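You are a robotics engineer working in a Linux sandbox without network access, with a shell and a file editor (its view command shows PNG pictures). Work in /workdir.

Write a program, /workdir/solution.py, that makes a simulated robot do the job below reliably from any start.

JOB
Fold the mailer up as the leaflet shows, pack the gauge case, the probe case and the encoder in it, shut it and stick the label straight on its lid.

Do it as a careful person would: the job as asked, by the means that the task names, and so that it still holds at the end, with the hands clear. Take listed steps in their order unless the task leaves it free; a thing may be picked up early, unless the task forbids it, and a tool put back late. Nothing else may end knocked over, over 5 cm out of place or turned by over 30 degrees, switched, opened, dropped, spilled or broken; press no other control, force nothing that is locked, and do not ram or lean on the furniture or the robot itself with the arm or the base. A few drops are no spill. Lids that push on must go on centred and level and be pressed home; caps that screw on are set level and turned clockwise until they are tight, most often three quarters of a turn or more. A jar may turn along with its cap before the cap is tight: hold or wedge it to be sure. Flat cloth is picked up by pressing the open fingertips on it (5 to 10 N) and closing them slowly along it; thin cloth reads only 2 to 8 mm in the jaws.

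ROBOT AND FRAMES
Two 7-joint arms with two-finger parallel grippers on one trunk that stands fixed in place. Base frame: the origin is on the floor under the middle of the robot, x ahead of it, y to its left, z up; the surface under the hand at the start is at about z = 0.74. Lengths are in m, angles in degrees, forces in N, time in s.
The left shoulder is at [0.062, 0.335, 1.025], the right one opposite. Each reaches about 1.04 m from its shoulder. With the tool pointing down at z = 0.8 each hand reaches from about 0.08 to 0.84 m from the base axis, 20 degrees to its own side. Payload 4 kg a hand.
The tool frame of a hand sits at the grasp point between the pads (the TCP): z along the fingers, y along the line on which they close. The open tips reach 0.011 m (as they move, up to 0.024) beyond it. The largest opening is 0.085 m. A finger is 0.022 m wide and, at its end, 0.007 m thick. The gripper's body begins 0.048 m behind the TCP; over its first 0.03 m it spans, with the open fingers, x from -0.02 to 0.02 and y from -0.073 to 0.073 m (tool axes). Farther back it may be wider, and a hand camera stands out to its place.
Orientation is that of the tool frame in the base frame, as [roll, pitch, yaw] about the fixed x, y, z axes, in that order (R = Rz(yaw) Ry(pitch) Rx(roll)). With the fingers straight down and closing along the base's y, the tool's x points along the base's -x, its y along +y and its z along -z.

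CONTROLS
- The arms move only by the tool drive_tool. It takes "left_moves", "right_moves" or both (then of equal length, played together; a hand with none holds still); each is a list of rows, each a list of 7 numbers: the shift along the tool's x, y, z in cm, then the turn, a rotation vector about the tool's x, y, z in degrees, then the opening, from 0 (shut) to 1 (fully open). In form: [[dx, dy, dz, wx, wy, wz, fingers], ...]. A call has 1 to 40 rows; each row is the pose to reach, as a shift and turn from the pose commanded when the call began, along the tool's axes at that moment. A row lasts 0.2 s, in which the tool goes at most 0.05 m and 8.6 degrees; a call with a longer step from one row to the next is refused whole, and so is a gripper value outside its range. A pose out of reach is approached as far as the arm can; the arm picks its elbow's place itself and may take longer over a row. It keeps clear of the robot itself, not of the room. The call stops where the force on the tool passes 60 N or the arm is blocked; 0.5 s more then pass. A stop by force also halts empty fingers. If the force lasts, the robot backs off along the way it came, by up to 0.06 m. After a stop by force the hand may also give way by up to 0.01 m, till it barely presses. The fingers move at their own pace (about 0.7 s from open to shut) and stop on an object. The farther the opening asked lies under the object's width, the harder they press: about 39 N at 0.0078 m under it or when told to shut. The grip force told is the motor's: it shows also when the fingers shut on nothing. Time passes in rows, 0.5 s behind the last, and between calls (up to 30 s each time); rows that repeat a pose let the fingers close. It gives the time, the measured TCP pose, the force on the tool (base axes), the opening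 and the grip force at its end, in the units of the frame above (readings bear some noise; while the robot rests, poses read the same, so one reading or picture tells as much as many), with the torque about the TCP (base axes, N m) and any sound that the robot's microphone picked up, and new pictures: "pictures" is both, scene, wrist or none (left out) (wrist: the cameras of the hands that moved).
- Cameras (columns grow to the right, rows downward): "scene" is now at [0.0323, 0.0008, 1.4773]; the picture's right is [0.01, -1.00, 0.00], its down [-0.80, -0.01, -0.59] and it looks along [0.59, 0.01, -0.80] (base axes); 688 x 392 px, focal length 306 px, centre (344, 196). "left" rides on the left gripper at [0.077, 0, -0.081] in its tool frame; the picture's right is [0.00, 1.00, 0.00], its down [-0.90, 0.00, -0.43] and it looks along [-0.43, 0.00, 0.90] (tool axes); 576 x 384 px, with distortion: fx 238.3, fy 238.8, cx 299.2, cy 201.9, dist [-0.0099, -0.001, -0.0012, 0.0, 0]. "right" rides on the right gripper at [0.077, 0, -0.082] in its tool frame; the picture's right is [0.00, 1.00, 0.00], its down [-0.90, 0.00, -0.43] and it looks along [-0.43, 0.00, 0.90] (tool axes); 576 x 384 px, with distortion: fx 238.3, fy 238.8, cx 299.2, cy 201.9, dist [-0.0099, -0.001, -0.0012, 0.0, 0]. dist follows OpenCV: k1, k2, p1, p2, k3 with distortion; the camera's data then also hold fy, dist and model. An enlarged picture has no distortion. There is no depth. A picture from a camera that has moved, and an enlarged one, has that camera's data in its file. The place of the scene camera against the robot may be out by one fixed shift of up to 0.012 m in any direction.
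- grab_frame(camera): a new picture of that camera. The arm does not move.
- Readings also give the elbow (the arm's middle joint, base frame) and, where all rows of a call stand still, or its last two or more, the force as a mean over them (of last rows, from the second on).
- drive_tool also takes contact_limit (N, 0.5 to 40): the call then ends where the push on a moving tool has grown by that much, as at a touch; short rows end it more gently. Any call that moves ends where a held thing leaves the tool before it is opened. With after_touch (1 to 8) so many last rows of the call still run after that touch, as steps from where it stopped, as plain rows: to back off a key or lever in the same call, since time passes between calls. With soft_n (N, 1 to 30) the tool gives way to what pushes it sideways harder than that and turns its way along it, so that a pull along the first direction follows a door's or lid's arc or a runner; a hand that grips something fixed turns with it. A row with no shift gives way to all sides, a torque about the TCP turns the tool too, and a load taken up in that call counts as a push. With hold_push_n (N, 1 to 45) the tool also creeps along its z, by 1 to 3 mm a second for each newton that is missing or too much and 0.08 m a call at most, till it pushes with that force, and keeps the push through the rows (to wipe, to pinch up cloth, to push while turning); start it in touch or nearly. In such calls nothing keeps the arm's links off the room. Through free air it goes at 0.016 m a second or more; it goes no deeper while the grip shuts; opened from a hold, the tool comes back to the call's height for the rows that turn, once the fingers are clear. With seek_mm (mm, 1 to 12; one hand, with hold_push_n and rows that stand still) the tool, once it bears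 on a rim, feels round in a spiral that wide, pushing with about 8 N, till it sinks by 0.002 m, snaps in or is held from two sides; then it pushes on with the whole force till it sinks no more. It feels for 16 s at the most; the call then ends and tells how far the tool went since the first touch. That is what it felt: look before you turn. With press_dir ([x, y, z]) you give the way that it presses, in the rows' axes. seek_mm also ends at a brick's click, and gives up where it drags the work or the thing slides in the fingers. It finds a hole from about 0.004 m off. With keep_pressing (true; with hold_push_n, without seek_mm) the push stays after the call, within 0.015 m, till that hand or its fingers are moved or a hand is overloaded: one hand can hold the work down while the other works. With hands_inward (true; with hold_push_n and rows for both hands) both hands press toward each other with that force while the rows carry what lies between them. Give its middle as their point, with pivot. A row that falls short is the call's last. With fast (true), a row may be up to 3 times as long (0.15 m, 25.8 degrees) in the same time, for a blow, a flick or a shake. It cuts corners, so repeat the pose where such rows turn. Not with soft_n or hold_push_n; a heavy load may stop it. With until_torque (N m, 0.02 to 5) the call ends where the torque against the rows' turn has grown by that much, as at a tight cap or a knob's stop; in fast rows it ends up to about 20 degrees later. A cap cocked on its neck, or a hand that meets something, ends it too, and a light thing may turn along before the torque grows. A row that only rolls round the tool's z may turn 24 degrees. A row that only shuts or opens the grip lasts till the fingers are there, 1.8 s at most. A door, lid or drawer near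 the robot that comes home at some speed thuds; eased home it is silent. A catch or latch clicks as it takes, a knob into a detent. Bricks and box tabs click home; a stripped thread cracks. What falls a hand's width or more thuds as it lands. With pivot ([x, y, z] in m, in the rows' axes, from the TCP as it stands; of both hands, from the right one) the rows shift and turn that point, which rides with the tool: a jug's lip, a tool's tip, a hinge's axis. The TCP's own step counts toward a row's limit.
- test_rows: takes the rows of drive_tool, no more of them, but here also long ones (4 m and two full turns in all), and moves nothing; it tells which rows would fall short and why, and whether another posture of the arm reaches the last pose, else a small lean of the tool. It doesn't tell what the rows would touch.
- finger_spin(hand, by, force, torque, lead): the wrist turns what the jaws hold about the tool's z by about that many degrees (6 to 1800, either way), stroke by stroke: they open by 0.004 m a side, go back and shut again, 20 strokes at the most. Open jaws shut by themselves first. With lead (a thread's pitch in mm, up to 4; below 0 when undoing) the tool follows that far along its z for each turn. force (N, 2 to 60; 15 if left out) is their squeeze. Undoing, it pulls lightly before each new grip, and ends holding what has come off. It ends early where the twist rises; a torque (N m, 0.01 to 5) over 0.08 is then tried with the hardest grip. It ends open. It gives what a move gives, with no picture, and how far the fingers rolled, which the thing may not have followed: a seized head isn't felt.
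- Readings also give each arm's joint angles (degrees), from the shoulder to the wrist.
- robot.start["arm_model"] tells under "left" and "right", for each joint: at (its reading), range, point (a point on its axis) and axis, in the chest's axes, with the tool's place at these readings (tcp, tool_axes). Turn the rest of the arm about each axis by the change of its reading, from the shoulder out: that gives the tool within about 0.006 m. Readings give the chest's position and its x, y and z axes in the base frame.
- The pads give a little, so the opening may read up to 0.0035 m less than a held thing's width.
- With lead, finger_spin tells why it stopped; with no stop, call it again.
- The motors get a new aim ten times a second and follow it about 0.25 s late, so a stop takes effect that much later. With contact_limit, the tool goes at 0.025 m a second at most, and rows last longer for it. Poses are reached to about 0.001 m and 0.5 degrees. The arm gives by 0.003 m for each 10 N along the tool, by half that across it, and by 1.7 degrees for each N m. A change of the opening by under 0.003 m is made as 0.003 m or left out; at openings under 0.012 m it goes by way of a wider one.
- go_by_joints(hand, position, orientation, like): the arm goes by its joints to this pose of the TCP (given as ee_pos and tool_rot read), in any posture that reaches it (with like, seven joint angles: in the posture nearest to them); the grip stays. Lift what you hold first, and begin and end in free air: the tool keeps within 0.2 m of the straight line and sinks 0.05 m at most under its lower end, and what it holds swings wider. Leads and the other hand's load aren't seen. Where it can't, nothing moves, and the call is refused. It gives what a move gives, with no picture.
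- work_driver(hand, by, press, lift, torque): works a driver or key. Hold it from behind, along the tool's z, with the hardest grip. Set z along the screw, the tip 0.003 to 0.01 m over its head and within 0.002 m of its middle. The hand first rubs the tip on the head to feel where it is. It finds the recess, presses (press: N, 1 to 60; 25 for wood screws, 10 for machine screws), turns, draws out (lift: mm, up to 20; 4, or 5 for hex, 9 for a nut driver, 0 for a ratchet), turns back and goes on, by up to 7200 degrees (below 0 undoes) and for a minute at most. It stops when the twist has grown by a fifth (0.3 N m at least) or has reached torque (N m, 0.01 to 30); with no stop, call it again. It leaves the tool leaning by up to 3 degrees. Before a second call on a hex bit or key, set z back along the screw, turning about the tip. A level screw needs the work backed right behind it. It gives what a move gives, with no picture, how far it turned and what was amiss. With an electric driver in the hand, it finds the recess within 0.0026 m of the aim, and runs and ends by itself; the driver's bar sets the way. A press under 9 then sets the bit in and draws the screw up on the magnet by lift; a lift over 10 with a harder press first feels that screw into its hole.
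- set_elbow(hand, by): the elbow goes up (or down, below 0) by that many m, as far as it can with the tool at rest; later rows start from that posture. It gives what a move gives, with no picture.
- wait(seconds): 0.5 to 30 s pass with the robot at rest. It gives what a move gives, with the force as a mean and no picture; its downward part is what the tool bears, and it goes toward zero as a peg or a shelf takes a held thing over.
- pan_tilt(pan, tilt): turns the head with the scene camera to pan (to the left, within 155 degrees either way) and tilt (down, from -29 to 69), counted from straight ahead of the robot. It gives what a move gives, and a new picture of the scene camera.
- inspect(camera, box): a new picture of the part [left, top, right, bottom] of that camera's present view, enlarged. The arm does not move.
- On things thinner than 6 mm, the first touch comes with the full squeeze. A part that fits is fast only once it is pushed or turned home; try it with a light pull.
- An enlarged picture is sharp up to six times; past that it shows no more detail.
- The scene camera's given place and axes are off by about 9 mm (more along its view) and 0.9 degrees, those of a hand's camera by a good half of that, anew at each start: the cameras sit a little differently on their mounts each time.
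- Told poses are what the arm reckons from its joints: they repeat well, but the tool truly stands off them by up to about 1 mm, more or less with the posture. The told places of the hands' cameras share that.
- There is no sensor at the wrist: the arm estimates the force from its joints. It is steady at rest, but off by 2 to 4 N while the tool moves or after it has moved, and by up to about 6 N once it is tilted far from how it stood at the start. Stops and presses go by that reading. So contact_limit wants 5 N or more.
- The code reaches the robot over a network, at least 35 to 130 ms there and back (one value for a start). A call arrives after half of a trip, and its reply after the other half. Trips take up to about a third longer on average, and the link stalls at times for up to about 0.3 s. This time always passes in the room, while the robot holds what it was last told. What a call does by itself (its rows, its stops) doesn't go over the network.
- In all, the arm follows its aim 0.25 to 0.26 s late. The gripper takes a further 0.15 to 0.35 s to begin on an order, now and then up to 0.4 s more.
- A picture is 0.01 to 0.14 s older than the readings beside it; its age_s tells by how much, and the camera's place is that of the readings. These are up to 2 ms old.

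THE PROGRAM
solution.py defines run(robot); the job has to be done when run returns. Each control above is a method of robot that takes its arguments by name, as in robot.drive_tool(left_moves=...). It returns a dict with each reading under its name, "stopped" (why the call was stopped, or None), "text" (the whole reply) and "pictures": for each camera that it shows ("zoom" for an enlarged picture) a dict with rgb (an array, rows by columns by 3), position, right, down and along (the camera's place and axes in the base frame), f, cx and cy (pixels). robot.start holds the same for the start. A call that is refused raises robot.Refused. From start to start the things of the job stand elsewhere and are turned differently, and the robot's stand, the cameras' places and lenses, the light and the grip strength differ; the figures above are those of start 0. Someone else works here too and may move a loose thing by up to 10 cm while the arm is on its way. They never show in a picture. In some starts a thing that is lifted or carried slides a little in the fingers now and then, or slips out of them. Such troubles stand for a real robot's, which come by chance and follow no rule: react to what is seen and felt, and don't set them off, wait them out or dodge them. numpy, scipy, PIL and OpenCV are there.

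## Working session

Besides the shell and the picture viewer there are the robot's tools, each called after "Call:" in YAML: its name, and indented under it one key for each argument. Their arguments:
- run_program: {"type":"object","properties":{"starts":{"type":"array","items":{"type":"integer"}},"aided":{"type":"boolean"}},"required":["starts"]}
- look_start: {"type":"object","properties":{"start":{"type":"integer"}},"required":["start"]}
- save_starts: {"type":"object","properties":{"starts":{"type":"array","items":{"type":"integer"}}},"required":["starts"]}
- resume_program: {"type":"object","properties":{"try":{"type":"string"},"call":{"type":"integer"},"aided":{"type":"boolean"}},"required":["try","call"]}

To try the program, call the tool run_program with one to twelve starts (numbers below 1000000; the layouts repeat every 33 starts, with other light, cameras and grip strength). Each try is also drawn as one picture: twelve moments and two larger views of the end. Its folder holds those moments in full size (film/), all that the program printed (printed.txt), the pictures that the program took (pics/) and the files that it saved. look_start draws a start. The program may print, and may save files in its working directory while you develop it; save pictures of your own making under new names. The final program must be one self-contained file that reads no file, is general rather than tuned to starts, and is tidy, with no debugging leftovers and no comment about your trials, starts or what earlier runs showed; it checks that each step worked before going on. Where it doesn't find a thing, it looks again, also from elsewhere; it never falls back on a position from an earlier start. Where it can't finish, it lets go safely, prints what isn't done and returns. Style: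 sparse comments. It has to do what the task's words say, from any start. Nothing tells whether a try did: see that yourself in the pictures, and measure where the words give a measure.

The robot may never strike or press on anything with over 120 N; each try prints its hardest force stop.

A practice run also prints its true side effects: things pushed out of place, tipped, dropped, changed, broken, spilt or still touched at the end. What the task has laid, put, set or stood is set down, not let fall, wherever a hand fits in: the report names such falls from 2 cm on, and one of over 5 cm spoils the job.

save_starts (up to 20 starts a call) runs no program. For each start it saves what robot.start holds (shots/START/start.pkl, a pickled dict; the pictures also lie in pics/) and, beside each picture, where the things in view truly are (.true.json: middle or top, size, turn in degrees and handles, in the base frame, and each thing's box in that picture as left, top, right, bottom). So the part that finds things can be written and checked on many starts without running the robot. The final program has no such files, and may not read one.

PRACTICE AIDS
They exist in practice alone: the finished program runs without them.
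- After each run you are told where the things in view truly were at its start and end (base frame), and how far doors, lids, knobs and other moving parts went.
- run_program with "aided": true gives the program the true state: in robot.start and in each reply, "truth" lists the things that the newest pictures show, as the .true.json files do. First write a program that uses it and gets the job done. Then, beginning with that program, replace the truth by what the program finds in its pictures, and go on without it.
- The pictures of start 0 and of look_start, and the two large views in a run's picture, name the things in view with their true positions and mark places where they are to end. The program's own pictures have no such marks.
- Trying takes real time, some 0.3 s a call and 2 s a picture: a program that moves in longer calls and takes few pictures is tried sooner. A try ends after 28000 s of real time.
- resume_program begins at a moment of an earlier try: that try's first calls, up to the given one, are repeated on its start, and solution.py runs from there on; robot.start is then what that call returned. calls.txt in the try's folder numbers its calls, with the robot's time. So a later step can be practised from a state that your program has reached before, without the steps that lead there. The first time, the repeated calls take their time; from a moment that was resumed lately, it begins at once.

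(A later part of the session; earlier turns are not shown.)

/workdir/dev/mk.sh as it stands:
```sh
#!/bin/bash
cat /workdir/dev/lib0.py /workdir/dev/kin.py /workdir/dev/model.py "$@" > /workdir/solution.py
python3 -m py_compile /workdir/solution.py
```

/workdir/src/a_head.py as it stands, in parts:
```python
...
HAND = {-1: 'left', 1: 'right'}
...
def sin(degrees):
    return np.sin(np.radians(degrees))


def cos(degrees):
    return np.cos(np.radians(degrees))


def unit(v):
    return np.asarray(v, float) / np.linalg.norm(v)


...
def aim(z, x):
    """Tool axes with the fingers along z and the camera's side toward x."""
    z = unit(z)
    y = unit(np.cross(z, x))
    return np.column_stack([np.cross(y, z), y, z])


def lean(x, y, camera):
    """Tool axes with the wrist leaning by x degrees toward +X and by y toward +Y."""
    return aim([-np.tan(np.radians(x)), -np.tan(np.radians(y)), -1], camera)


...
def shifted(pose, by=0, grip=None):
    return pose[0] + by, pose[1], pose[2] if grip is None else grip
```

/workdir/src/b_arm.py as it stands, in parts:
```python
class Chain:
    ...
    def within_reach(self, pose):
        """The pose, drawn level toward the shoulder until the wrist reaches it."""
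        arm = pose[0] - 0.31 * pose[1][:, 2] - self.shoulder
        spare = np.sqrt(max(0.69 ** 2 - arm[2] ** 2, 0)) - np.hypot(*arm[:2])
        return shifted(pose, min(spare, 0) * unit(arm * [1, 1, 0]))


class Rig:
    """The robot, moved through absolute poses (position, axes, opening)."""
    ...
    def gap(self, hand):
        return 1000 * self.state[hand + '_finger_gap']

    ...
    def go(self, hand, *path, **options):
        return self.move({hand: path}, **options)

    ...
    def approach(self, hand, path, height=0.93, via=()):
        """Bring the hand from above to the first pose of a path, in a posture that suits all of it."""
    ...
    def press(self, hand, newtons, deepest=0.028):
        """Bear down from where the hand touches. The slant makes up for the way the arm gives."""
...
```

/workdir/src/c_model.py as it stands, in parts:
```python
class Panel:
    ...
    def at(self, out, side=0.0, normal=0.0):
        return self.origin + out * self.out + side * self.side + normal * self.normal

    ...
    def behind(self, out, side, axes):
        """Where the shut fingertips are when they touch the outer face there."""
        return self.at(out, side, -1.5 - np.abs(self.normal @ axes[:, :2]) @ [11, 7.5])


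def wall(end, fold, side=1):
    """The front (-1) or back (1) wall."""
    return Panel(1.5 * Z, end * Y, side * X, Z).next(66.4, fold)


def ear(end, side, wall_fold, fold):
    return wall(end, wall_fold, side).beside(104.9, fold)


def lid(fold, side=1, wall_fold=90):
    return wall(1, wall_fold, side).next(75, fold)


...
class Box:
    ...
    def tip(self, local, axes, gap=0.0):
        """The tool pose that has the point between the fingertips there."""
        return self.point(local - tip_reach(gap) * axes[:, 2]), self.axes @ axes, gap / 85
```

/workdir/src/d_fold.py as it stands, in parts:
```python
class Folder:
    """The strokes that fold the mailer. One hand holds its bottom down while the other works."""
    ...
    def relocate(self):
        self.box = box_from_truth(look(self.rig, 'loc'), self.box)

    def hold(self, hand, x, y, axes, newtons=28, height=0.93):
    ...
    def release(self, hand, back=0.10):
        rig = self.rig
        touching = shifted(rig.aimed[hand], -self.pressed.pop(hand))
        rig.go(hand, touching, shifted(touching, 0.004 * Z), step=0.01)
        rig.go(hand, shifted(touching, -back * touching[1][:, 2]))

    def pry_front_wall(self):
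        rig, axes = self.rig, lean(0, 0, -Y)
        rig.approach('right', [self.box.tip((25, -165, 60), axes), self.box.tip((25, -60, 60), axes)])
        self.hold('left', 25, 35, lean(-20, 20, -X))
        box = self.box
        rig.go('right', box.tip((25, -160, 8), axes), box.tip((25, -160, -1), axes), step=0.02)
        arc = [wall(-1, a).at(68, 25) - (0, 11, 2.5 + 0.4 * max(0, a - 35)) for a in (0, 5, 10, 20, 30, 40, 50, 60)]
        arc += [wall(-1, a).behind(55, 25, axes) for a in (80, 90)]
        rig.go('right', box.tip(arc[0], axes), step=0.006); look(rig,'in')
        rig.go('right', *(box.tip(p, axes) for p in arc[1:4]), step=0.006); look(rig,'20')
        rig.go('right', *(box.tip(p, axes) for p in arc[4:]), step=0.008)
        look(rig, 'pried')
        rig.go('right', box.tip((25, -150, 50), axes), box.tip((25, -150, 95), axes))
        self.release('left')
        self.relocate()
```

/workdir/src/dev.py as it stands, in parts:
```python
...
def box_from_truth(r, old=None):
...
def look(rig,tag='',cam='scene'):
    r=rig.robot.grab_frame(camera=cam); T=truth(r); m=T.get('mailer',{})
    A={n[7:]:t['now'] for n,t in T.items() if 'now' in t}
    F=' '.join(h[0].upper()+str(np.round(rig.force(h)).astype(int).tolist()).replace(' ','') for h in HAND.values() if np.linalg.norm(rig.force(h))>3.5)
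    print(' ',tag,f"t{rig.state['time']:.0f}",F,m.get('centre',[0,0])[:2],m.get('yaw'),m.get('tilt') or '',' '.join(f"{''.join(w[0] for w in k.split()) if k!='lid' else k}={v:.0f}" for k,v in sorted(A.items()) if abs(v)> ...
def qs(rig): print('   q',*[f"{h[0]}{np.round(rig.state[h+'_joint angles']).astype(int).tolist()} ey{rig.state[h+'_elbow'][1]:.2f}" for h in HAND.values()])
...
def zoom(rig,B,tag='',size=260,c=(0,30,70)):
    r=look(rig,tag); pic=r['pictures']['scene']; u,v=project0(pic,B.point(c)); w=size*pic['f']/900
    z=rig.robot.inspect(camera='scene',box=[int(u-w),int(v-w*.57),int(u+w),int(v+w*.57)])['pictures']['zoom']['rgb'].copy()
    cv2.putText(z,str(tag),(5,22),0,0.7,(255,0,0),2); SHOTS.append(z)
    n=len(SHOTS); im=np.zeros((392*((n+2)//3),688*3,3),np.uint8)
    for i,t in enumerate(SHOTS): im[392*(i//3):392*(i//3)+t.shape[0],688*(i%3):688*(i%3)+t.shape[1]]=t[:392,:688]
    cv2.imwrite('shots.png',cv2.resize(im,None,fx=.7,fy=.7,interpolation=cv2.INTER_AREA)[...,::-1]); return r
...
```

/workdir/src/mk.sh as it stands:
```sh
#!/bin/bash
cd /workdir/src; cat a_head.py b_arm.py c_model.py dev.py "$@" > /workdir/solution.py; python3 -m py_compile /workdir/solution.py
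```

```bash
cd /workdir; cat dev/fold.py; for r in 006 007 008 009 010; do echo == $r; tail -c 900 runs/${r}_start9/solution.py | tail -8 | cut -c1-170; grep -v "^ *stage" runs/${r}_start9/printed.txt | cut -c1-130 | tail -7; done
```

```text
def side(h): return 1 if h=='right' else -1
def other(h): return 'left' if h=='right' else 'right'
def away(b,B,h,z=.98):
    p,R=b.cmd[h]; up=p-R[:,2]*.06; s=side(h)
    b.move(**{h:[(up,),(np.array([up[0],up[1],max(z,up[2])]),),(np.array([.42,-s*.28,z]),)]},step=.045)
def press_dir(b,h,p):
    d=b.chain[h].pt[0]-p; d[2]=0; return 0.27*unit(d)-Z_
def back_wall(b,B):
    hold(b,B,'right',40,205,toolx(lean(20,-18),X_),15); short(b,'hold lid')
    Rt=lambda t,y=0: toolx(lean(-t,y),X_)
    def face(X,Y,Z,t=0,y=0): R=Rt(t,y); return K(B,np.array([-X,Y,Z])-11*R[:,0],R)
    pre=[face(175,215,60),face(175,215,8),face(173,215,-1)]
    path=[face(97+56*cd(a),215,56*sd(a)-1) for a in (0,5,10,20,30,42)]+[face(124,215,34,12),face(110,215,32,15)]
    stage(b,'left',pre+path); b.move(left=pre[1]); b.move(left=pre[2:]+path[:6],step=.006); look(b,b.force('left'))
    b.move(left=path[6:],step=.01); look(b,b.force('left'))
    b.move(left=[face(185,215,32,15),face(185,215,80,15)]); look(b,'wing')
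    p,R=b.cmd['right']; b.move(right=(p+[0,0,.04],))
    hold(b,B,'right',-10,10,toolx(lean(28,-15),X_),15); short(b,'hold base')
    def under(a,r,X,d,t,y):
        p=at(wall(1,a),r,-X,-1.5-d); return face(X,p[1],p[2],t,y)
    pre=[face(190,210,70,45),face(190,210,17,45),face(128,210,17,45)]
    path=[under(*k) for k in ((12,142,125,-8,45,0),(22,140,112,0,48,0),(32,138,92,10,50,0),(45,135,80,12,50,5),(60,130,75,10,50,8),(75,125,75,9,50,8),(90,120,75,8,50,8),(105,115,75,8,50,5))]
    stage(b,'left',pre+path); b.move(left=pre[1:],step=.015); look(b)
    for k in path: b.move(left=k,step=.012); look(b,b.force('left'))
    zoom(b,B,'raised',size=260,c=(0,40,100))
    b.move(left=path[-2:2:-1]); look(b,'back')
    p,R=b.cmd['right']; b.move(right=(p+[0,0,.04],))
    hold(b,B,'right',205,0,toolx(lean(20,0),X_),17,g=.9); short(b,'hold side')
    more=[under(*k) for k in ((60,130,70,10,50,8),(75,120,55,9,50,8),(90,100,35,8,48,8),(105,80,15,8,40,5),(120,68,0,8,25,0),(135,65,0,6,12,0),(150,65,0,4,5,0),(161,65,0,3,0,0))]
    for k in more: b.move(left=k,step=.012); look(b,b.force('left'))
    p=more[-1][0]; b.move(left=(p+.009*press_dir(b,'left',p),),step=.004,hold=2); zoom(b,B,b.force('left'),size=260,c=(0,0,50))
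    b.move(left=more[::-1]); b.move(left=(b.cmd['left'][0]+[0,.15,0],)); away(b,B,'left'); zoom(b,B,'back up',size=260,c=(0,40,100))
== 006
        b.move(right=[fw(x) for x in np.arange(a0,a+1,10)],hold=2); f=b.force('right'),b.last['right_moment']
        r=b.r.grab_frame(camera='scene'); A=angles(r).get('front wall'); 
        back=max(0,a-70)
        b.move(right=[fw(x,d=3) for x in np.arange(a,back-1,-10)],hold=1)
        r=b.r.grab_frame(camera='scene'); A2=angles(r).get('front wall'); f2=b.force('right')
        print(a,'held',A,f,'backed to',back,A2,f2,truth(r).get('mailer',{}).get('centre'))
        a0=back
    b.r.wait(seconds=30); look(b); b.r.wait(seconds=30); look(b)
90 held 85.2 (array([-5.3, -1.4,  0.9]), [-0.05, -0.24, -0.04]) backed to 20 41.8 [-1.1  0.4  2.4] [0.538, 0.01, 0.741]
110 held 106.2 (array([-4.7,  1.3,  3.7]), [-0.29, -0.3, 0.08]) backed to 40 53.4 [-1.5  0.1  1.5] [0.538, 0.01, 0.741]
130 held 126.3 (array([-3.8, -1. ,  3.6]), [0.08, -0.41, 0.22]) backed to 60 64.5 [-0.3 -1.2  1.1] [0.538, 0.01, 0.741]
150 held 143.1 (array([-8.1, -3.1,  9.2]), [-0.05, -0.29, 0.14]) backed to 80 74.1 [-0.4  0.5  1. ] [0.538, 0.01, 0.741]
170 held 159.6 (array([-4.5, -0.5, 14.8]), [-0.01, -0.38, 0.25]) backed to 100 89.9 [0.3 0.  0. ] [0.542, 0.011, 0.741]
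    [0.542, 0.011, 0.741] -88.0 0 {'front wall': 89.9, 'left front ear': -33.8, 'right front ear': -33.8}
    [0.542, 0.011, 0.741] -88.0 0 {'front wall': 89.9, 'left front ear': -33.8, 'right front ear': -33.8}
== 007
    RE=toolx(lean(15,0),-Y_)
    b.move(right=[K(B,push(ear(-1,1,a,-60),45,90,RE),RE),K(B,push(ear(-1,1,a,-60),45,40,RE),RE)])
    f0=-60
    for f in (90,135,180,200):
        b.move(right=[K(B,push(ear(-1,1,a-np.interp(x,[90,180,200],[0,15,30]),min(x,180)),45,40,RE),RE) for x in list(np.arange(f0,f,15))+[f]],step=.015,hold=1); short(b,
        f0=f-105 if f<190 else 70
        b.move(right=[K(B,push(ear(-1,1,a,min(x,170)),45,40,RE),RE) for x in list(np.arange(f,f0,-20))+[f0]],hold=1); look(b,'back')
    b.move(right=K(B,push(ear(-1,1,a,70),45,110,RE),RE)); zoom(b,B,'ear')
180 t 36.6 l: F[-4.3, 2.6, 21.4] gap0.0 q[-1, 65, -32, 67, 1, 58, 165] ey0.34 r: F[0.6, -0.8, -0.8] gap0.0 q[0, 46, -40, 103, 26, 
   180 [0.537, 0.01, 0.741] -87.0 0 {'front wall': 1.0}
   back [0.537, 0.01, 0.741] -87.0 0 {}
200 t 41.7 l: F[-4.2, 2.5, 21.4] gap0.0 q[-1, 65, -32, 67, 1, 58, 165] ey0.34 r: F[0.3, 0.7, 0.0] gap0.0 q[0, 45, -40, 105, 26, 32
   200 [0.537, 0.01, 0.741] -87.0 0 {'front wall': 1.0}
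   back [0.537, 0.01, 0.741] -87.0 0 {}
   ear [0.537, 0.01, 0.741] -87.0 0 {'front wall': 1.0}
== 008
        b.move(right=K(B,(290,0,30),V),step=.04); b.move(right=K(B,(280,0,-1),V),step=.01)
        b.move(right=K(B,(262+half-pre,0,-1),V),step=.004,hold=1); print(nm,pre,tipnow(b,B,'right'),b.force('right'))
        p0=tipnow(b,B,'right')
        for a in (2,5,8,10):
            e=at(inner(1,a*1.2,a,a),72,0)
            b.move(right=K(B,e+[half-pre,0,-2.5],V),step=.005); f=b.force('right'); r=b.r.grab_frame(camera='scene'); A=angles(r)
            print('    ',a,tipnow(b,B,'right'),f,[A.get('right '+k) for k in ('outer wall','wall top','inner wall')],truth(r).get('mailer',{}).get('centre'))
        b.move(right=K(B,(290,0,60),V))
     8 [265.1  15.2  55.1] [-0.6 -0.6 -1.8] [0.0, 3.0, 0.7] [0.536, 0.011, 0.741]
     10 [261.2  18.6  65.4] [-0.1  0.2 -0.8] [0.0, 3.0, 0.7] [0.536, 0.011, 0.741]
xface 8 [268.9  12.8   9.5] [-1.7 -0.9  0.3]
     2 [267.7  13.4  21.4] [-1.4 -0.5 -0.7] [0.0, 3.0, 0.7] [0.536, 0.011, 0.741]
     5 [266.8  15.2  38.1] [-0.7 -0.8 -0.9] [0.0, 3.0, 0.7] [0.536, 0.011, 0.741]
     8 [261.8  17.4  55.2] [-0.7 -0.7 -0.7] [0.0, 3.0, 0.7] [0.536, 0.011, 0.741]
     10 [258.3  20.1  65.8] [-1.4 -0.6 -0.3] [0.0, 3.0, 0.7] [0.536, 0.011, 0.741]
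== 009
    RE=toolx(lean(15,0),X_)
    b.move(right=[K(B,push(ear(-1,1,a,-60),45,110,RE),RE),K(B,push(ear(-1,1,a,-60),45,40,RE),RE)])
    f0=-60
    for f in (90,135,180,200):
        b.move(right=[K(B,push(ear(-1,1,a-np.interp(x,[90,180,200],[0,15,30]),min(x,180)),45,40,RE),RE) for x in list(np.arange(f0,f,15))+[f]],step=.015,hold=1); print(f,
        f0=f-115 if f<170 else 50
        b.move(right=[K(B,push(ear(-1,1,a,min(x,170)),45,40,RE),RE) for x in list(np.arange(f,f0,-20))+[f0]],hold=1); look(b,'back')
    b.move(right=K(B,push(ear(-1,1,a,50),45,110,RE),RE)); zoom(b,B,'ear')
180 [ 0.3 -0.4  0. ]
   180 [0.539, 0.01, 0.741] -87.0 0 {}
   back [0.539, 0.01, 0.741] -87.0 0 {}
200 [1.6 0.3 0.2]
   200 [0.539, 0.01, 0.741] -87.0 0 {}
   back [0.54, 0.01, 0.741] -87.0 0 {}
   ear [0.54, 0.01, 0.741] -87.0 0 {}
== 010
    RE=toolx(lean(15,0),X_)
    b.move(right=[K(B,push(ear(-1,1,a,-60),45,110,RE),RE),K(B,push(ear(-1,1,a,-60),45,40,RE),RE)])
    f0=-60
    for f in (90,135,180,200):
        b.move(right=[K(B,push(ear(-1,1,a-np.interp(x,[90,180,200],[0,15,30]),min(x,180)),45,40,RE),RE) for x in list(np.arange(f0,f,15))+[f]],step=.015,hold=1); print(f,
        f0=f-115 if f<170 else 50
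        b.move(right=[K(B,push(ear(-1,1,a,min(x,170)),45,40,RE),RE) for x in list(np.arange(f,f0,-20))+[f0]],hold=1); look(b,'back')
    b.move(right=K(B,push(ear(-1,1,a,50),45,110,RE),RE)); zoom(b,B,'ear')
    [0.535, 0.012, 0.741] -88.0 0 {}
hold t 38.0 l: F[-1.4, 0.5, 21.5] gap0.0 q[6, 61, -16, 68, -16, 58, -101] ey0.30 r: F[-0.5, -1.4, 1.3] gap0.0 q[31, 44, -19, 107, 
lift t 41.4 l: F[4.1, 0.8, 19.3] gap0.0 q[6, 61, -16, 68, -16, 58, -101] ey0.30 r: F[-1.2, 0.8, -0.7] gap0.0 q[25, 42, -23, 98, 22
    [0.542, 0.012, 0.741] -86.0 0 {}
```

```bash
cd /workdir/src
python3 - <<'EOF'
s=open('d_fold.py').read()
a=s.index("    def pry_front_wall")
s=s[:a]+'''    def pry_front_wall(self):
        rig, axes = self.rig, lean(0, 0, -Y)
        rig.approach('right', [self.box.tip((25, -165, 60), axes), self.box.tip((25, -60, 60), axes)])
        self.hold('left', 25, 100, lean(-22, 15, -X))
        box = self.box
        rig.go('right', box.tip((25, -160, 8), axes), box.tip((25, -160, -1), axes), step=0.02)
        arc = [wall(-1, a).at(68, 25) - (0, 11, 2.5 + 0.4 * max(0, a - 35)) for a in (0, 5, 10, 20, 30, 40, 50, 60)]
        arc += [wall(-1, a).behind(55, 25, axes) for a in (80, 90)]
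        rig.go('right', box.tip(arc[0], axes), step=0.006)
        rig.go('right', *(box.tip(p, axes) for p in arc[1:]), step=0.008)
        look(rig, 'pried')
        rig.go('right', box.tip((25, -150, 50), axes), box.tip((25, -150, 95), axes))
        self.relocate()

    def crack_back_crease(self):
        """With the back wall held down, swing the bottom up by the front wall."""
        rig, box = self.rig, self.box

        def pinch(swing, slope, gap=0.0, out=50, aside=0):
            hinge = np.array([25, 66.4 - 132.8 * cos(swing), 1.5 + 132.8 * sin(swing)])
            along, across = np.array([0, -cos(slope), sin(slope)]), np.array([0, sin(slope), cos(slope)])
            return box.tip(hinge + out * along + aside * across, aim(-along, -X), gap)

        take = [pinch(0, 65, 70, 110, -12), pinch(0, 65, 70, 48, -12), pinch(0, 65, 30, 48, 0), pinch(0, 65)]
        up = [pinch(swing, 65 + swing / 2) for swing in range(10, 81, 10)]
        rig.approach('right', take + up, 0.88)
        rig.go('right', *take[1:], dwell=2, step=0.02); look(rig, f"pinched {rig.gap('right')}"); qs(rig)
        rig.go('right', *up, step=0.015); zoom(rig, box, 'swung')
        rig.go('right', *up[-2:2:-1], step=0.015)
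        self.release('left', 0.05)
        rig.go('left', rig.chain['left'].within_reach(shifted(rig.aimed['left'], np.array([0, 0.20, 0.12]))))
        rig.go('right', *up[2::-1], pinch(0, 55), step=0.015)
        rig.go('right', pinch(0, 55, 50), pinch(0, 55, 50), pinch(0, 55, 50, 110))
        self.relocate()

'''
open('d_fold.py','w').write(s)
EOF
cat > t1.py <<'EOF'
def run(robot):
    rig=Rig(robot); f=Folder(rig,box_from_truth(robot.start))
    f.pry_front_wall(); f.crack_back_crease(); zoom(rig,f.box,'down')
    f.hold('right',35,-30,lean(15,-15,-Y)); B=f.box
    RW=lean(-50,0,Y)
    def carry(a,d=0):
        w=wall(1,a)
        return B.tip(w.at(179,-160)+22*RW[:,2]-w.normal*(12+d),RW)
    under=[shifted(carry(14),B.axes@[-.06,0,.04]),shifted(carry(14),B.axes@[-.04,0,0]),carry(14)]
    up=[carry(a) for a in range(20,101,10)]
    rig.approach('left',under+up); qs(rig)
    rig.go('left',*under[1:]); look(rig,'under')
    for i in range(0,9,3): rig.go('left',*up[i:i+3],step=.02); look(rig,'carry')
    zoom(rig,B,'carried')
EOF
./mk.sh d_fold.py t1.py
```

```text
(no output)
```

Call:
run_program:
  starts: [9]
  aided: true

```text
start 9: the program ran to its end; ended at 92 s after 49 calls; force stops 0; side effects: pk mailer is still touched; pk mailer left dust is still touched; picture: runs/024_start9/film.png
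truly, at the start (base frame, m): mailer middle [0.535, 0.012, 0.741], turned -88.0 degrees; gauge case middle [0.569, 0.414, 0.748], turned -107.0 degrees; mailer inside top [0.539, 0.012, 0.743], turned -88.0 degrees; probe case middle [0.703, 0.259, 0.748], turned -161.0 degrees; encoder middle [0.857, 0.192, 0.748], turned 159.0 degrees; label middle [0.756, -0.344, 0.815], turned -51.0 degrees; mailer right front ear middle [0.438, -0.128, 0.741], turned to -0.0 degrees (shut 90.0, open 0.0); mailer left front ear middle [0.427, 0.142, 0.741], turned to -0.0 degrees (shut 90.0, open 0.0); mailer right wall top middle [0.543, -0.175, 0.741], turned to 0.0 degrees (shut 90.0, open 0.0); mailer right outer wall middle [0.541, -0.134, 0.741], turned to -0.0 degrees (shut 90.0, open 0.0); mailer right inner wall middle [0.545, -0.215, 0.741], turned to 0.0 degrees (shut 90.0, open 0.0); mailer left wall top middle [0.527, 0.198, 0.741], turned to 0.0 degrees (shut 90.0, open 0.0); mailer left inner wall middle [0.525, 0.239, 0.741], turned to 0.0 degrees (shut 90.0, open 0.0); mailer left outer wall middle [0.529, 0.157, 0.741], turned to -0.0 degrees (shut 90.0, open 0.0); mailer front wall middle [0.431, 0.007, 0.741], turned to 0.0 degrees (shut 90.0, open 0.0); mailer right back ear middle [0.643, -0.119, 0.741], turned to 0.0 degrees (shut 90.0, open 0.0)
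truly, at the end (base frame, m): mailer middle [0.53, 0.013, 0.741], turned -88.0 degrees; gauge case middle [0.569, 0.414, 0.748], turned -107.0 degrees; mailer inside top [0.534, 0.013, 0.743], turned -88.0 degrees; probe case middle [0.703, 0.259, 0.748], turned -161.0 degrees; encoder middle [0.857, 0.192, 0.748], turned 159.0 degrees; label middle [0.756, -0.344, 0.815], turned -51.0 degrees; mailer left lid wing middle [0.568, 0.139, 0.88], turned to 6.9 degrees (shut 90.0, open 0.0); mailer front wall middle [0.433, 0.01, 0.763], turned to 35.2 degrees (shut 90.0, open 0.0); mailer back wall middle [0.593, 0.015, 0.779], turned to 95.8 degrees (shut 90.0, open 0.0); mailer right outer wall middle [0.535, -0.133, 0.742], turned to 0.2 degrees (shut 90.0, open 0.0); mailer right front ear middle [0.439, -0.125, 0.762], turned to 0.0 degrees (shut 90.0, open 0.0); mailer right back ear middle [0.597, -0.12, 0.777], turned to 0.3 degrees (shut 90.0, open 0.0); mailer lid middle [0.576, 0.014, 0.88], turned to 5.8 degrees (shut 90.0, open 0.0); mailer left back ear middle [0.588, 0.15, 0.778], turned to 0.3 degrees (shut 90.0, open 0.0); mailer right wall top middle [0.536, -0.174, 0.742], turned to -0.0 degrees (shut 90.0, open 0.0); mailer right lid wing middle [0.58, -0.111, 0.88], turned to 0.2 degrees (shut 90.0, open 0.0)
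truly, parts that move: mailer right front ear turns from 90 (shut) to 0 (open) degrees: -0 at the start, -0 to -0 on the way, 0 at the end; mailer left front ear turns from 90 (shut) to 0 (open) degrees: -0 at the start, -0 to -0 on the way, -0 at the end; mailer right wall top turns from 90 (shut) to 0 (open) degrees: 0 at the start, 0 to 0 on the way, -0 at the end; mailer right outer wall turns from 90 (shut) to 0 (open) degrees: -0 at the start, -0 to 1 on the way, 0.2 at the end; mailer right inner wall turns from 90 (shut) to 0 (open) degrees: 0 at the start, 0 to 0 on the way, -0 at the end; mailer left wall top turns from 90 (shut) to 0 (open) degrees: 0 at the start, 0 to 0 on the way, -0 at the end; mailer left inner wall turns from 90 (shut) to 0 (open) degrees: 0 at the start, 0 to 0 on the way, -0 at the end; mailer left outer wall turns from 90 (shut) to 0 (open) degrees: -0 at the start, -0 to 1 on the way, 0 at the end
   > r direct 0.0 
   > l by joints 0.0 0.0 
  loc t26 L[-2,1,28] [0.535, 0.012] -88.0  
  pried t33 L[7,-2,22] R[-6,0,1] [0.542, 0.012] -88.0 2 bw=2 fw=80
  loc t35 L[6,-2,22] [0.542, 0.012] -88.0  fw=38
   > r direct 6.3 
  pinched 2.9 t40 L[6,-2,23] [0.541, 0.012] -87.0 3 bw=3 fw=61
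   q l[14, 70, -13, 44, -14, 72, -109] ey0.24 r[60, 36, 13, 116, 44, 15, 1] ey-0.12
  swung t44 L[1,-1,26] R[-1,-3,-11] [0.594, 0.014] -87.0 82 bw=81 fw=23
  loc t56  [0.534, 0.012] -88.0 19 fw=35
  down t56  [0.534, 0.012] -88.0 19 fw=35
   > r by joints 0.1 0.2 
  loc t72 R[-1,-2,28] [0.53, 0.013] -88.0  bw=27 fw=35
   > l by joints 0.1 0.1 
   q l[-11, 80, 5, 27, -54, 89, 20] ey0.41 r[6, 50, -38, 111, 80, 21, 78] ey-0.30
  under t86 R[-1,-2,28] [0.53, 0.013] -88.0  bw=27 fw=35
  carry t88 R[-1,-2,28] [0.53, 0.013] -88.0  bw=40 fw=35 llw=2
  carry t90 R[-1,-2,28] [0.53, 0.013] -88.0  bw=66 fw=35 llw=6 lid=4
  carry t92 R[-1,-2,28] [0.53, 0.013] -88.0  bw=96 fw=35 llw=7 lid=6
  carried t92 R[-1,-2,28] [0.53, 0.013] -88.0  bw=96 fw=35 llw=7 lid=6
```

View /workdir/runs/024_start9/shots.png

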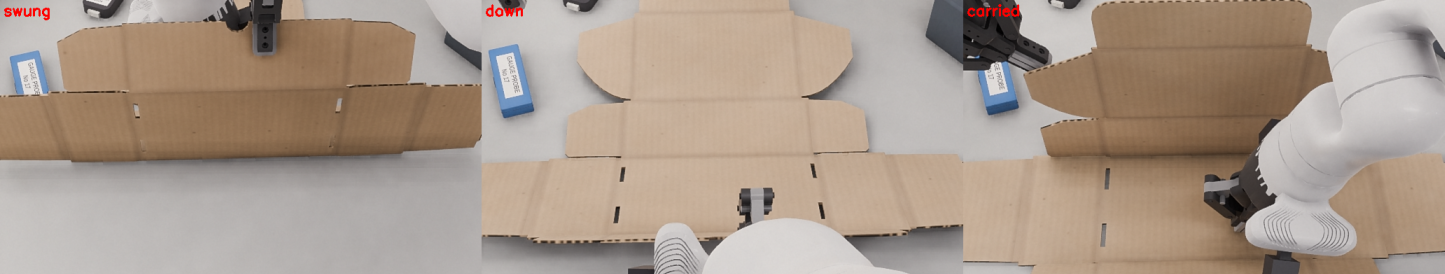

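```bash
cd /workdir; tail -8 runs/024_start9/calls.txt
```

```text
42 88.2 s drive_tool
43 88.3 s grab_frame
44 90.1 s drive_tool
45 90.1 s grab_frame
46 91.9 s drive_tool
47 92.0 s grab_frame
48 92.1 s grab_frame
49 92.2 s inspect
```

```bash
cd /workdir/src; cat >> dev.py <<'EOF'
def resume(robot,box=None,pressed=(),shut=('left','right')):
    rig=Rig(robot); f=Folder(rig,box_from_truth(look(rig,'resume'),box))
    for h in shut: rig.aimed[h]=shifted(rig.aimed[h],grip=0.)
    for h in pressed: f.pressed[h]=0.016*(0.27*unit((rig.chain[h].shoulder-rig.aimed[h][0])*[1,1,0])-Z)*0
    return rig,f


EOF
cat > t1.py <<'EOF'
def run(robot):
    rig,f=resume(robot,pressed=['right']); B=f.box
    def behind(a,r,x,lx,ly):
        R=lean(lx,ly,Y); return B.tip(wall(1,a).behind(r,x,R),R)
    for k in ((102,160,-125,-42,8),(102,130,-90,-32,12),(102,95,-60,-22,15),(102,60,-35,-12,16)):
        rig.go('left',behind(*k),step=.015); look(rig,k)
    zoom(rig,B,'slid')
    for a in (115,130,145,160):
        rig.go('left',behind(a,57,-35,-12,20),step=.012); look(rig,a)
    d=rig.press('left',18); zoom(rig,B,'pressed'); qs(rig)
    rig.go('left',*[behind(a,57,-35,-12,np.interp(a,[85,130],[40,20])) for a in (160,145,130,115,100,88)],step=.015); zoom(rig,B,'back')
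EOF
./mk.sh d_fold.py t1.py
```

```text
(no output)
```

Call:
resume_program:
  try: "024_start9"
  call: 46
  aided: true

```text
start 9: the program ran to its end; ended at 106 s after 25 calls; force stops 0; side effects: pk mailer is still touched; pk mailer back is still touched; picture: runs/025_start9/film.png
truly, at the start (base frame, m): mailer middle [0.535, 0.012, 0.741], turned -88.0 degrees; gauge case middle [0.569, 0.414, 0.748], turned -107.0 degrees; mailer inside top [0.539, 0.012, 0.743], turned -88.0 degrees; probe case middle [0.703, 0.259, 0.748], turned -161.0 degrees; encoder middle [0.857, 0.192, 0.748], turned 159.0 degrees; label middle [0.756, -0.344, 0.815], turned -51.0 degrees; mailer right front ear middle [0.438, -0.128, 0.741], turned to -0.0 degrees (shut 90.0, open 0.0); mailer left front ear middle [0.427, 0.142, 0.741], turned to -0.0 degrees (shut 90.0, open 0.0); mailer right wall top middle [0.543, -0.175, 0.741], turned to 0.0 degrees (shut 90.0, open 0.0); mailer right outer wall middle [0.541, -0.134, 0.741], turned to -0.0 degrees (shut 90.0, open 0.0); mailer right inner wall middle [0.545, -0.215, 0.741], turned to 0.0 degrees (shut 90.0, open 0.0); mailer left wall top middle [0.527, 0.198, 0.741], turned to 0.0 degrees (shut 90.0, open 0.0); mailer left inner wall middle [0.525, 0.239, 0.741], turned to 0.0 degrees (shut 90.0, open 0.0); mailer left outer wall middle [0.529, 0.157, 0.741], turned to -0.0 degrees (shut 90.0, open 0.0); mailer front wall middle [0.431, 0.007, 0.741], turned to 0.0 degrees (shut 90.0, open 0.0); mailer right back ear middle [0.643, -0.119, 0.741], turned to 0.0 degrees (shut 90.0, open 0.0)
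truly, at the end (base frame, m): mailer middle [0.528, 0.014, 0.741], turned -87.0 degrees; gauge case middle [0.569, 0.414, 0.748], turned -107.0 degrees; mailer inside top [0.532, 0.014, 0.743], turned -87.0 degrees; probe case middle [0.703, 0.259, 0.748], turned -161.0 degrees; encoder middle [0.857, 0.192, 0.748], turned 159.0 degrees; label middle [0.756, -0.344, 0.815], turned -51.0 degrees; mailer back wall middle [0.586, 0.016, 0.778], turned to 103.6 degrees (shut 90.0, open 0.0); mailer lid middle [0.59, 0.016, 0.878], turned to -24.9 degrees (shut 90.0, open 0.0); mailer front wall middle [0.431, 0.009, 0.763], turned to 35.2 degrees (shut 90.0, open 0.0); mailer left back ear middle [0.591, 0.149, 0.78], turned to -23.3 degrees (shut 90.0, open 0.0); mailer left lid wing middle [0.583, 0.142, 0.879], turned to 1.3 degrees (shut 90.0, open 0.0); mailer right outer wall middle [0.535, -0.132, 0.741], turned to 0.0 degrees (shut 90.0, open 0.0); mailer right front ear middle [0.439, -0.126, 0.762], turned to 0.0 degrees (shut 90.0, open 0.0); mailer right back ear middle [0.604, -0.116, 0.779], turned to -23.3 degrees (shut 90.0, open 0.0); mailer right wall top middle [0.537, -0.173, 0.742], turned to -0.0 degrees (shut 90.0, open 0.0); mailer left outer wall middle [0.521, 0.159, 0.742], turned to 0.0 degrees (shut 90.0, open 0.0)
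truly, parts that move: mailer right front ear turns from 90 (shut) to 0 (open) degrees: -0 at the start, -0 to -0 on the way, 0 at the end; mailer left front ear turns from 90 (shut) to 0 (open) degrees: -0 at the start, -0 to -0 on the way, -0 at the end; mailer right wall top turns from 90 (shut) to 0 (open) degrees: 0 at the start, 0 to 0 on the way, -0 at the end; mailer right outer wall turns from 90 (shut) to 0 (open) degrees: -0 at the start, -0 to 1 on the way, 0 at the end; mailer right inner wall turns from 90 (shut) to 0 (open) degrees: 0 at the start, 0 to 0 on the way, -0 at the end; mailer left wall top turns from 90 (shut) to 0 (open) degrees: 0 at the start, 0 to 0 on the way, -0 at the end; mailer left inner wall turns from 90 (shut) to 0 (open) degrees: 0 at the start, 0 to 0 on the way, -0 at the end; mailer left outer wall turns from 90 (shut) to 0 (open) degrees: -0 at the start, -0 to 1 on the way, 0 at the end
  resume t92 R[0,-2,31] [0.53, 0.013] -88.0  bw=96 fw=35 llw=7 lid=6
  (102, 160, -125, -42, 8) t94 R[0,-2,31] [0.53, 0.013] -88.0  bw=98 fw=35 llw=5 lid=6
  (102, 130, -90, -32, 12) t95 R[0,-2,30] [0.53, 0.013] -88.0  bw=100 fw=35 lid=6
  (102, 95, -60, -22, 15) t97 R[0,-2,31] [0.53, 0.013] -88.0  bw=102 fw=35 lid=4
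  (102, 60, -35, -12, 16) t98 R[0,-2,30] [0.53, 0.013] -88.0  bw=102 fw=35
  slid t98 R[0,-2,30] [0.53, 0.013] -88.0  bw=102 fw=35
  115 t99 L[3,-2,1] R[0,-2,31] [0.53, 0.013] -88.0  bw=115 fw=35
  130 t100 L[10,-3,3] R[-3,-3,31] [0.529, 0.013] -88.0  bw=124 fw=35 lid=-12
  145 t101 L[11,-1,9] R[-4,-3,31] [0.528, 0.013] -87.0  bw=136 fw=35 lbe=-2 lid=-33 rbe=-2
  160 t102 L[12,0,17] R[-4,-3,31] [0.528, 0.014] -87.0  bw=144 fw=35 lbe=-18 lid=-48 rbe=-18
  pressed t104 L[8,1,25] R[-4,-3,31] [0.528, 0.014] -87.0  bw=151 fw=35 lbe=-38 lid=-58 rbe=-38
   q l[27, 60, 17, 62, -32, 78, -3] ey0.17 r[6, 49, -37, 111, 81, 21, 76] ey-0.30
  back t106 R[-2,-3,33] [0.528, 0.014] -87.0  bw=104 fw=35 lbe=-23 lid=-25 rbe=-23
```

View /workdir/runs/025_start9/shots.png

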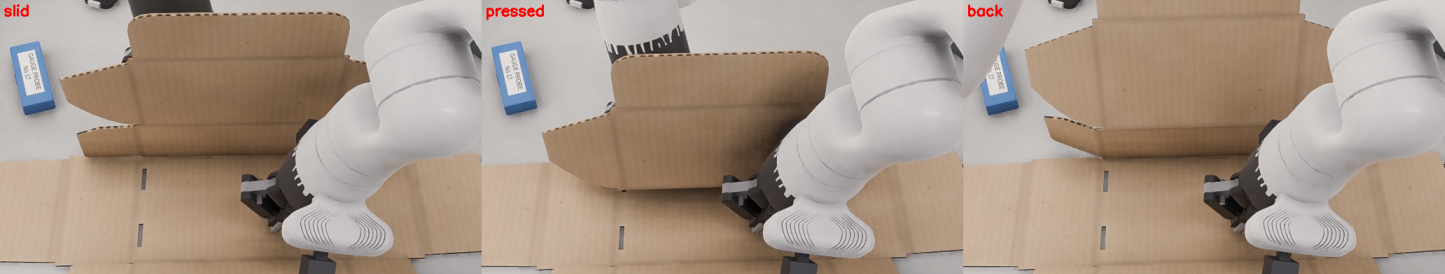

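```bash
cd /workdir/src
cat >> d_fold.py <<'EOF'
    def fold_back_wall(self):
        """Carry the lid up by its wing, slide down its back and press the wall over."""
        rig = self.rig
        self.hold('right', 35, -34, lean(15, -18, -Y))
        box, axes = self.box, lean(-50, 0, Y)

        def carry(wall_fold, lid_fold=0, aside=0):
            panel = lid(lid_fold, 1, wall_fold)
            return box.tip(panel.at(104, -160 - aside, -12) + 22 * axes[:, 2], axes)

        def behind(panel, out, side, x, y):
            return box.tip(panel.behind(out, side, lean(x, y, Y)), lean(x, y, Y))

        up = [shifted(carry(14, 0, 60), 0.04 * Z), carry(14, 0, 40), carry(14), *(carry(a) for a in range(20, 101, 10))]
        down = [behind(wall(1, 102), *key) for key in ((160, -125, -42, 8), (130, -90, -32, 12), (95, -60, -22, 15), (60, -35, -12, 16))]
        over = [behind(wall(1, a), 58, -35, -12, 20) for a in (115, 130, 145, 160)]
        out = [behind(lid(-25, 1, 112), 30, -60, -22, 15), behind(lid(-22, 1, 106), 70, -100, -35, 10),
               carry(98, -22), carry(80, -30), carry(80, -30, 60)]
        rig.approach('left', up + down + over + out)
        rig.go('left', *up[1:], step=0.02)
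        rig.go('left', *down, *over, step=0.015)
        rig.press('left', 40); look(rig, 'pressed')
        rig.go('left', *over[::-1], *out, step=0.015)
        self.release('right', 0.09); self.relocate()

    def fold_front_wall(self):
        rig = self.rig
        self.hold('right', 45, 30, lean(20, -5, -Y), height=0.87)
        box, axes = self.box, lean(0, -15, -Y)

        def under(fold, away=0):
            return box.tip(wall(-1, fold).at(75, -30, -1.5) + axes @ (11 + away, 0, 20), axes)

        def behind(fold):
            tool = lean(np.interp(fold, [75, 120], [0, -20]), np.interp(fold, [75, 120], [-15, 0]), -Y)
            return box.tip(wall(-1, fold).behind(np.interp(fold, [75, 120], [55, 62]), -30, tool), tool)

        up = [shifted(under(30, 20), 0.06 * Z), under(30, 20), *(under(a) for a in range(30, 71, 10))]
        over = [behind(a) for a in range(85, 161, 15)]
        rig.approach('left', up + over)
        rig.go('left', *up[1:], *over, step=0.015); look(rig, 'over')
        rig.press('left', 22); look(rig, 'pressed')
        rig.go('left', *over[::-1], box.tip((-30, -105, 60), axes), box.tip((-30, -115, 110), axes), step=0.02)
        self.relocate()

    def fold_ear(self, end, side):
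        """Sweep an ear round until it lies against the inside of its wall."""
        rig, box, hand = self.rig, self.box, HAND[side]

        def behind(fold, height=25, flex=0):
            tool = lean(side * (15 if end < 0 else np.interp(fold, [0, 70], [48, 15])), 0 if end < 0 else -12, -Y)
            return box.tip(ear(end, side, 86 - flex, fold).behind(48, height, tool), tool)

        start = behind(-58)
        sweep = [behind(fold, flex=np.interp(fold, [90, 180], [0, 12])) for fold in range(-40, 171, 15)]
        back = [behind(fold) for fold in range(150, 49, -20)]
        path = [shifted(start, -0.085 * start[1][:, 2]), start, *sweep, *back]
        rig.approach(hand, path, 0.87)
        rig.go(hand, start, *sweep, step=0.015, dwell=1); look(rig, 'swept')
        rig.go(hand, *back, shifted(back[-1], -0.095 * back[-1][1][:, 2]))
        self.relocate()

EOF
cat > t1.py <<'EOF'
def run(robot):
    rig,f=resume(robot,shut=['left'])
    f.fold_back_wall(); zoom(rig,f.box,'back')
    f.fold_front_wall(); zoom(rig,f.box,'front')
    f.fold_ear(-1,-1); f.fold_ear(1,-1); zoom(rig,f.box,'ears'); qs(rig)
EOF
./mk.sh d_fold.py t1.py; sed -n 22,34p ../runs/024_start9/calls.txt
```

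```text
22 48.6 s drive_tool
23 49.6 s drive_tool
24 51.8 s drive_tool
25 54.4 s drive_tool
26 56.2 s drive_tool
27 56.3 s grab_frame
28 56.4 s grab_frame
29 56.5 s inspect
30 59.4 s drive_tool
31 66.0 s go_by_joints
32 68.5 s drive_tool
33 70.0 s drive_tool
34 71.2 s drive_tool
```

Call:
resume_program:
  try: "024_start9"
  call: 26
  aided: true

```text
start 9: the program ran to its end; ended at 171 s after 54 calls; force stops 0; side effects: pk mailer is still touched; picture: runs/026_start9/film.png
truly, at the start (base frame, m): mailer middle [0.535, 0.012, 0.741], turned -88.0 degrees; gauge case middle [0.569, 0.414, 0.748], turned -107.0 degrees; mailer inside top [0.539, 0.012, 0.743], turned -88.0 degrees; probe case middle [0.703, 0.259, 0.748], turned -161.0 degrees; encoder middle [0.857, 0.192, 0.748], turned 159.0 degrees; label middle [0.756, -0.344, 0.815], turned -51.0 degrees; mailer right front ear middle [0.438, -0.128, 0.741], turned to -0.0 degrees (shut 90.0, open 0.0); mailer left front ear middle [0.427, 0.142, 0.741], turned to -0.0 degrees (shut 90.0, open 0.0); mailer right wall top middle [0.543, -0.175, 0.741], turned to 0.0 degrees (shut 90.0, open 0.0); mailer right outer wall middle [0.541, -0.134, 0.741], turned to -0.0 degrees (shut 90.0, open 0.0); mailer right inner wall middle [0.545, -0.215, 0.741], turned to 0.0 degrees (shut 90.0, open 0.0); mailer left wall top middle [0.527, 0.198, 0.741], turned to 0.0 degrees (shut 90.0, open 0.0); mailer left inner wall middle [0.525, 0.239, 0.741], turned to 0.0 degrees (shut 90.0, open 0.0); mailer left outer wall middle [0.529, 0.157, 0.741], turned to -0.0 degrees (shut 90.0, open 0.0); mailer front wall middle [0.431, 0.007, 0.741], turned to 0.0 degrees (shut 90.0, open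 0.0); mailer right back ear middle [0.643, -0.119, 0.741], turned to 0.0 degrees (shut 90.0, open 0.0)
truly, at the end (base frame, m): mailer middle [0.534, 0.012, 0.741], turned -90.0 degrees; gauge case middle [0.569, 0.414, 0.748], turned -107.0 degrees; mailer inside top [0.538, 0.012, 0.743], turned -90.0 degrees; probe case middle [0.703, 0.259, 0.748], turned -161.0 degrees; encoder middle [0.857, 0.192, 0.748], turned 159.0 degrees; label middle [0.756, -0.344, 0.815], turned -51.0 degrees; mailer back wall middle [0.606, 0.012, 0.779], turned to 82.7 degrees (shut 90.0, open 0.0); mailer right back ear middle [0.623, -0.117, 0.775], turned to -37.9 degrees (shut 90.0, open 0.0); mailer right outer wall middle [0.533, -0.134, 0.742], turned to 0.3 degrees (shut 90.0, open 0.0); mailer front wall middle [0.463, 0.013, 0.778], turned to 82.6 degrees (shut 90.0, open 0.0); mailer left lid wing middle [0.658, 0.137, 0.862], turned to -6.2 degrees (shut 90.0, open 0.0); mailer left wall top middle [0.535, 0.199, 0.742], turned to -0.0 degrees (shut 90.0, open 0.0); mailer left inner wall middle [0.536, 0.239, 0.742], turned to -0.0 degrees (shut 90.0, open 0.0); mailer right wall top middle [0.533, -0.175, 0.742], turned to -0.2 degrees (shut 90.0, open 0.0); mailer right front ear middle [0.444, -0.116, 0.775], turned to -38.2 degrees (shut 90.0, open 0.0); mailer left front ear middle [0.494, 0.118, 0.781], turned to 89.1 degrees (shut 90.0, open 0.0)
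truly, parts that move: mailer right front ear turns from 90 (shut) to 0 (open) degrees: -0 at the start, -77.9 to -0 on the way, -38.2 at the end; mailer left front ear turns from 90 (shut) to 0 (open) degrees: -0 at the start, -77.9 to 172 on the way, 89.1 at the end; mailer right wall top turns from 90 (shut) to 0 (open) degrees: 0 at the start, -0.2 to 0 on the way, -0.2 at the end; mailer right outer wall turns from 90 (shut) to 0 (open) degrees: -0 at the start, -0 to 1 on the way, 0.3 at the end; mailer right inner wall turns from 90 (shut) to 0 (open) degrees: 0 at the start, -0.2 to 0 on the way, -0.2 at the end; mailer left wall top turns from 90 (shut) to 0 (open) degrees: 0 at the start, 0 to 0 on the way, -0 at the end; mailer left inner wall turns from 90 (shut) to 0 (open) degrees: 0 at the start, 0 to 0 on the way, -0 at the end; mailer left outer wall turns from 90 (shut) to 0 (open) degrees: -0 at the start, -0 to 1 on the way, 0 at the end
  resume t56  [0.534, 0.012] -88.0 19 fw=35
   > r by joints 0.1 0.2 
  loc t72 R[-2,-4,28] [0.53, 0.013] -88.0  bw=27 fw=35
   > l by joints 0.2 0.2 
  pressed t99 L[2,0,38] R[-3,-3,26] [0.529, 0.013] -88.0  bw=162 fw=35 lbe=-79 lid=-67 rbe=-79
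  loc t108  [0.529, 0.013] -88.0  bw=82 fw=35 lbe=-39 lid=-28 rbe=-39
  back t108  [0.529, 0.013] -88.0  bw=82 fw=35 lbe=-39 lid=-28 rbe=-39
   > r direct 0.0 
  loc t114 R[-1,-3,28] [0.53, 0.013] -88.0  bw=82 fw=35 lbe=-39 lid=-28 rbe=-38
   > l by joints 0.1 0.1 
  over t130 L[-9,2,17] R[2,-1,26] [0.534, 0.014] -90.0  bw=82 fw=149 lbe=-38 lfe=-30 lid=-29 rbe=-38 rfe=-30
  pressed t134 L[2,-3,22] R[2,-1,26] [0.534, 0.014] -90.0  bw=82 fw=162 lbe=-38 lfe=-78 lid=-29 rbe=-38 rfe=-78
  loc t138 R[2,-1,26] [0.534, 0.014] -90.0  bw=82 fw=89 lfe=-38 lid=-29 rbe=-38 rfe=-38
  front t138 R[2,-1,26] [0.534, 0.014] -90.0  bw=82 fw=89 lfe=-38 lid=-29 rbe=-38 rfe=-38
   > l by joints 0.1 0.2 
  swept t157 L[4,0,-1] R[1,-1,26] [0.534, 0.014] -90.0  bw=82 fw=82 lfe=172 lid=-29 rbe=-38 rfe=-38
  loc t160 R[2,-1,26] [0.534, 0.014] -90.0  bw=82 fw=82 lfe=89 lid=-29 rbe=-38 rfe=-38
   > l direct 0.3 
  swept t168 R[0,-4,27] [0.534, 0.012] -90.0  bw=83 fw=83 lbe=-41 lfe=89 llw=-6 lid=-35 rbe=-38
  loc t171 R[0,-4,27] [0.534, 0.012] -90.0  bw=83 fw=83 lfe=89 llw=-6 rbe=-38 rfe=-38
  ears t171 R[0,-4,27] [0.534, 0.012] -90.0  bw=83 fw=83 lfe=89 llw=-6 rbe=-38 rfe=-38
   q l[11, 32, 17, 107, 128, -44, 39] ey0.29 r[-11, 68, -62, 92, 61, 43, 116] ey-0.41
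```

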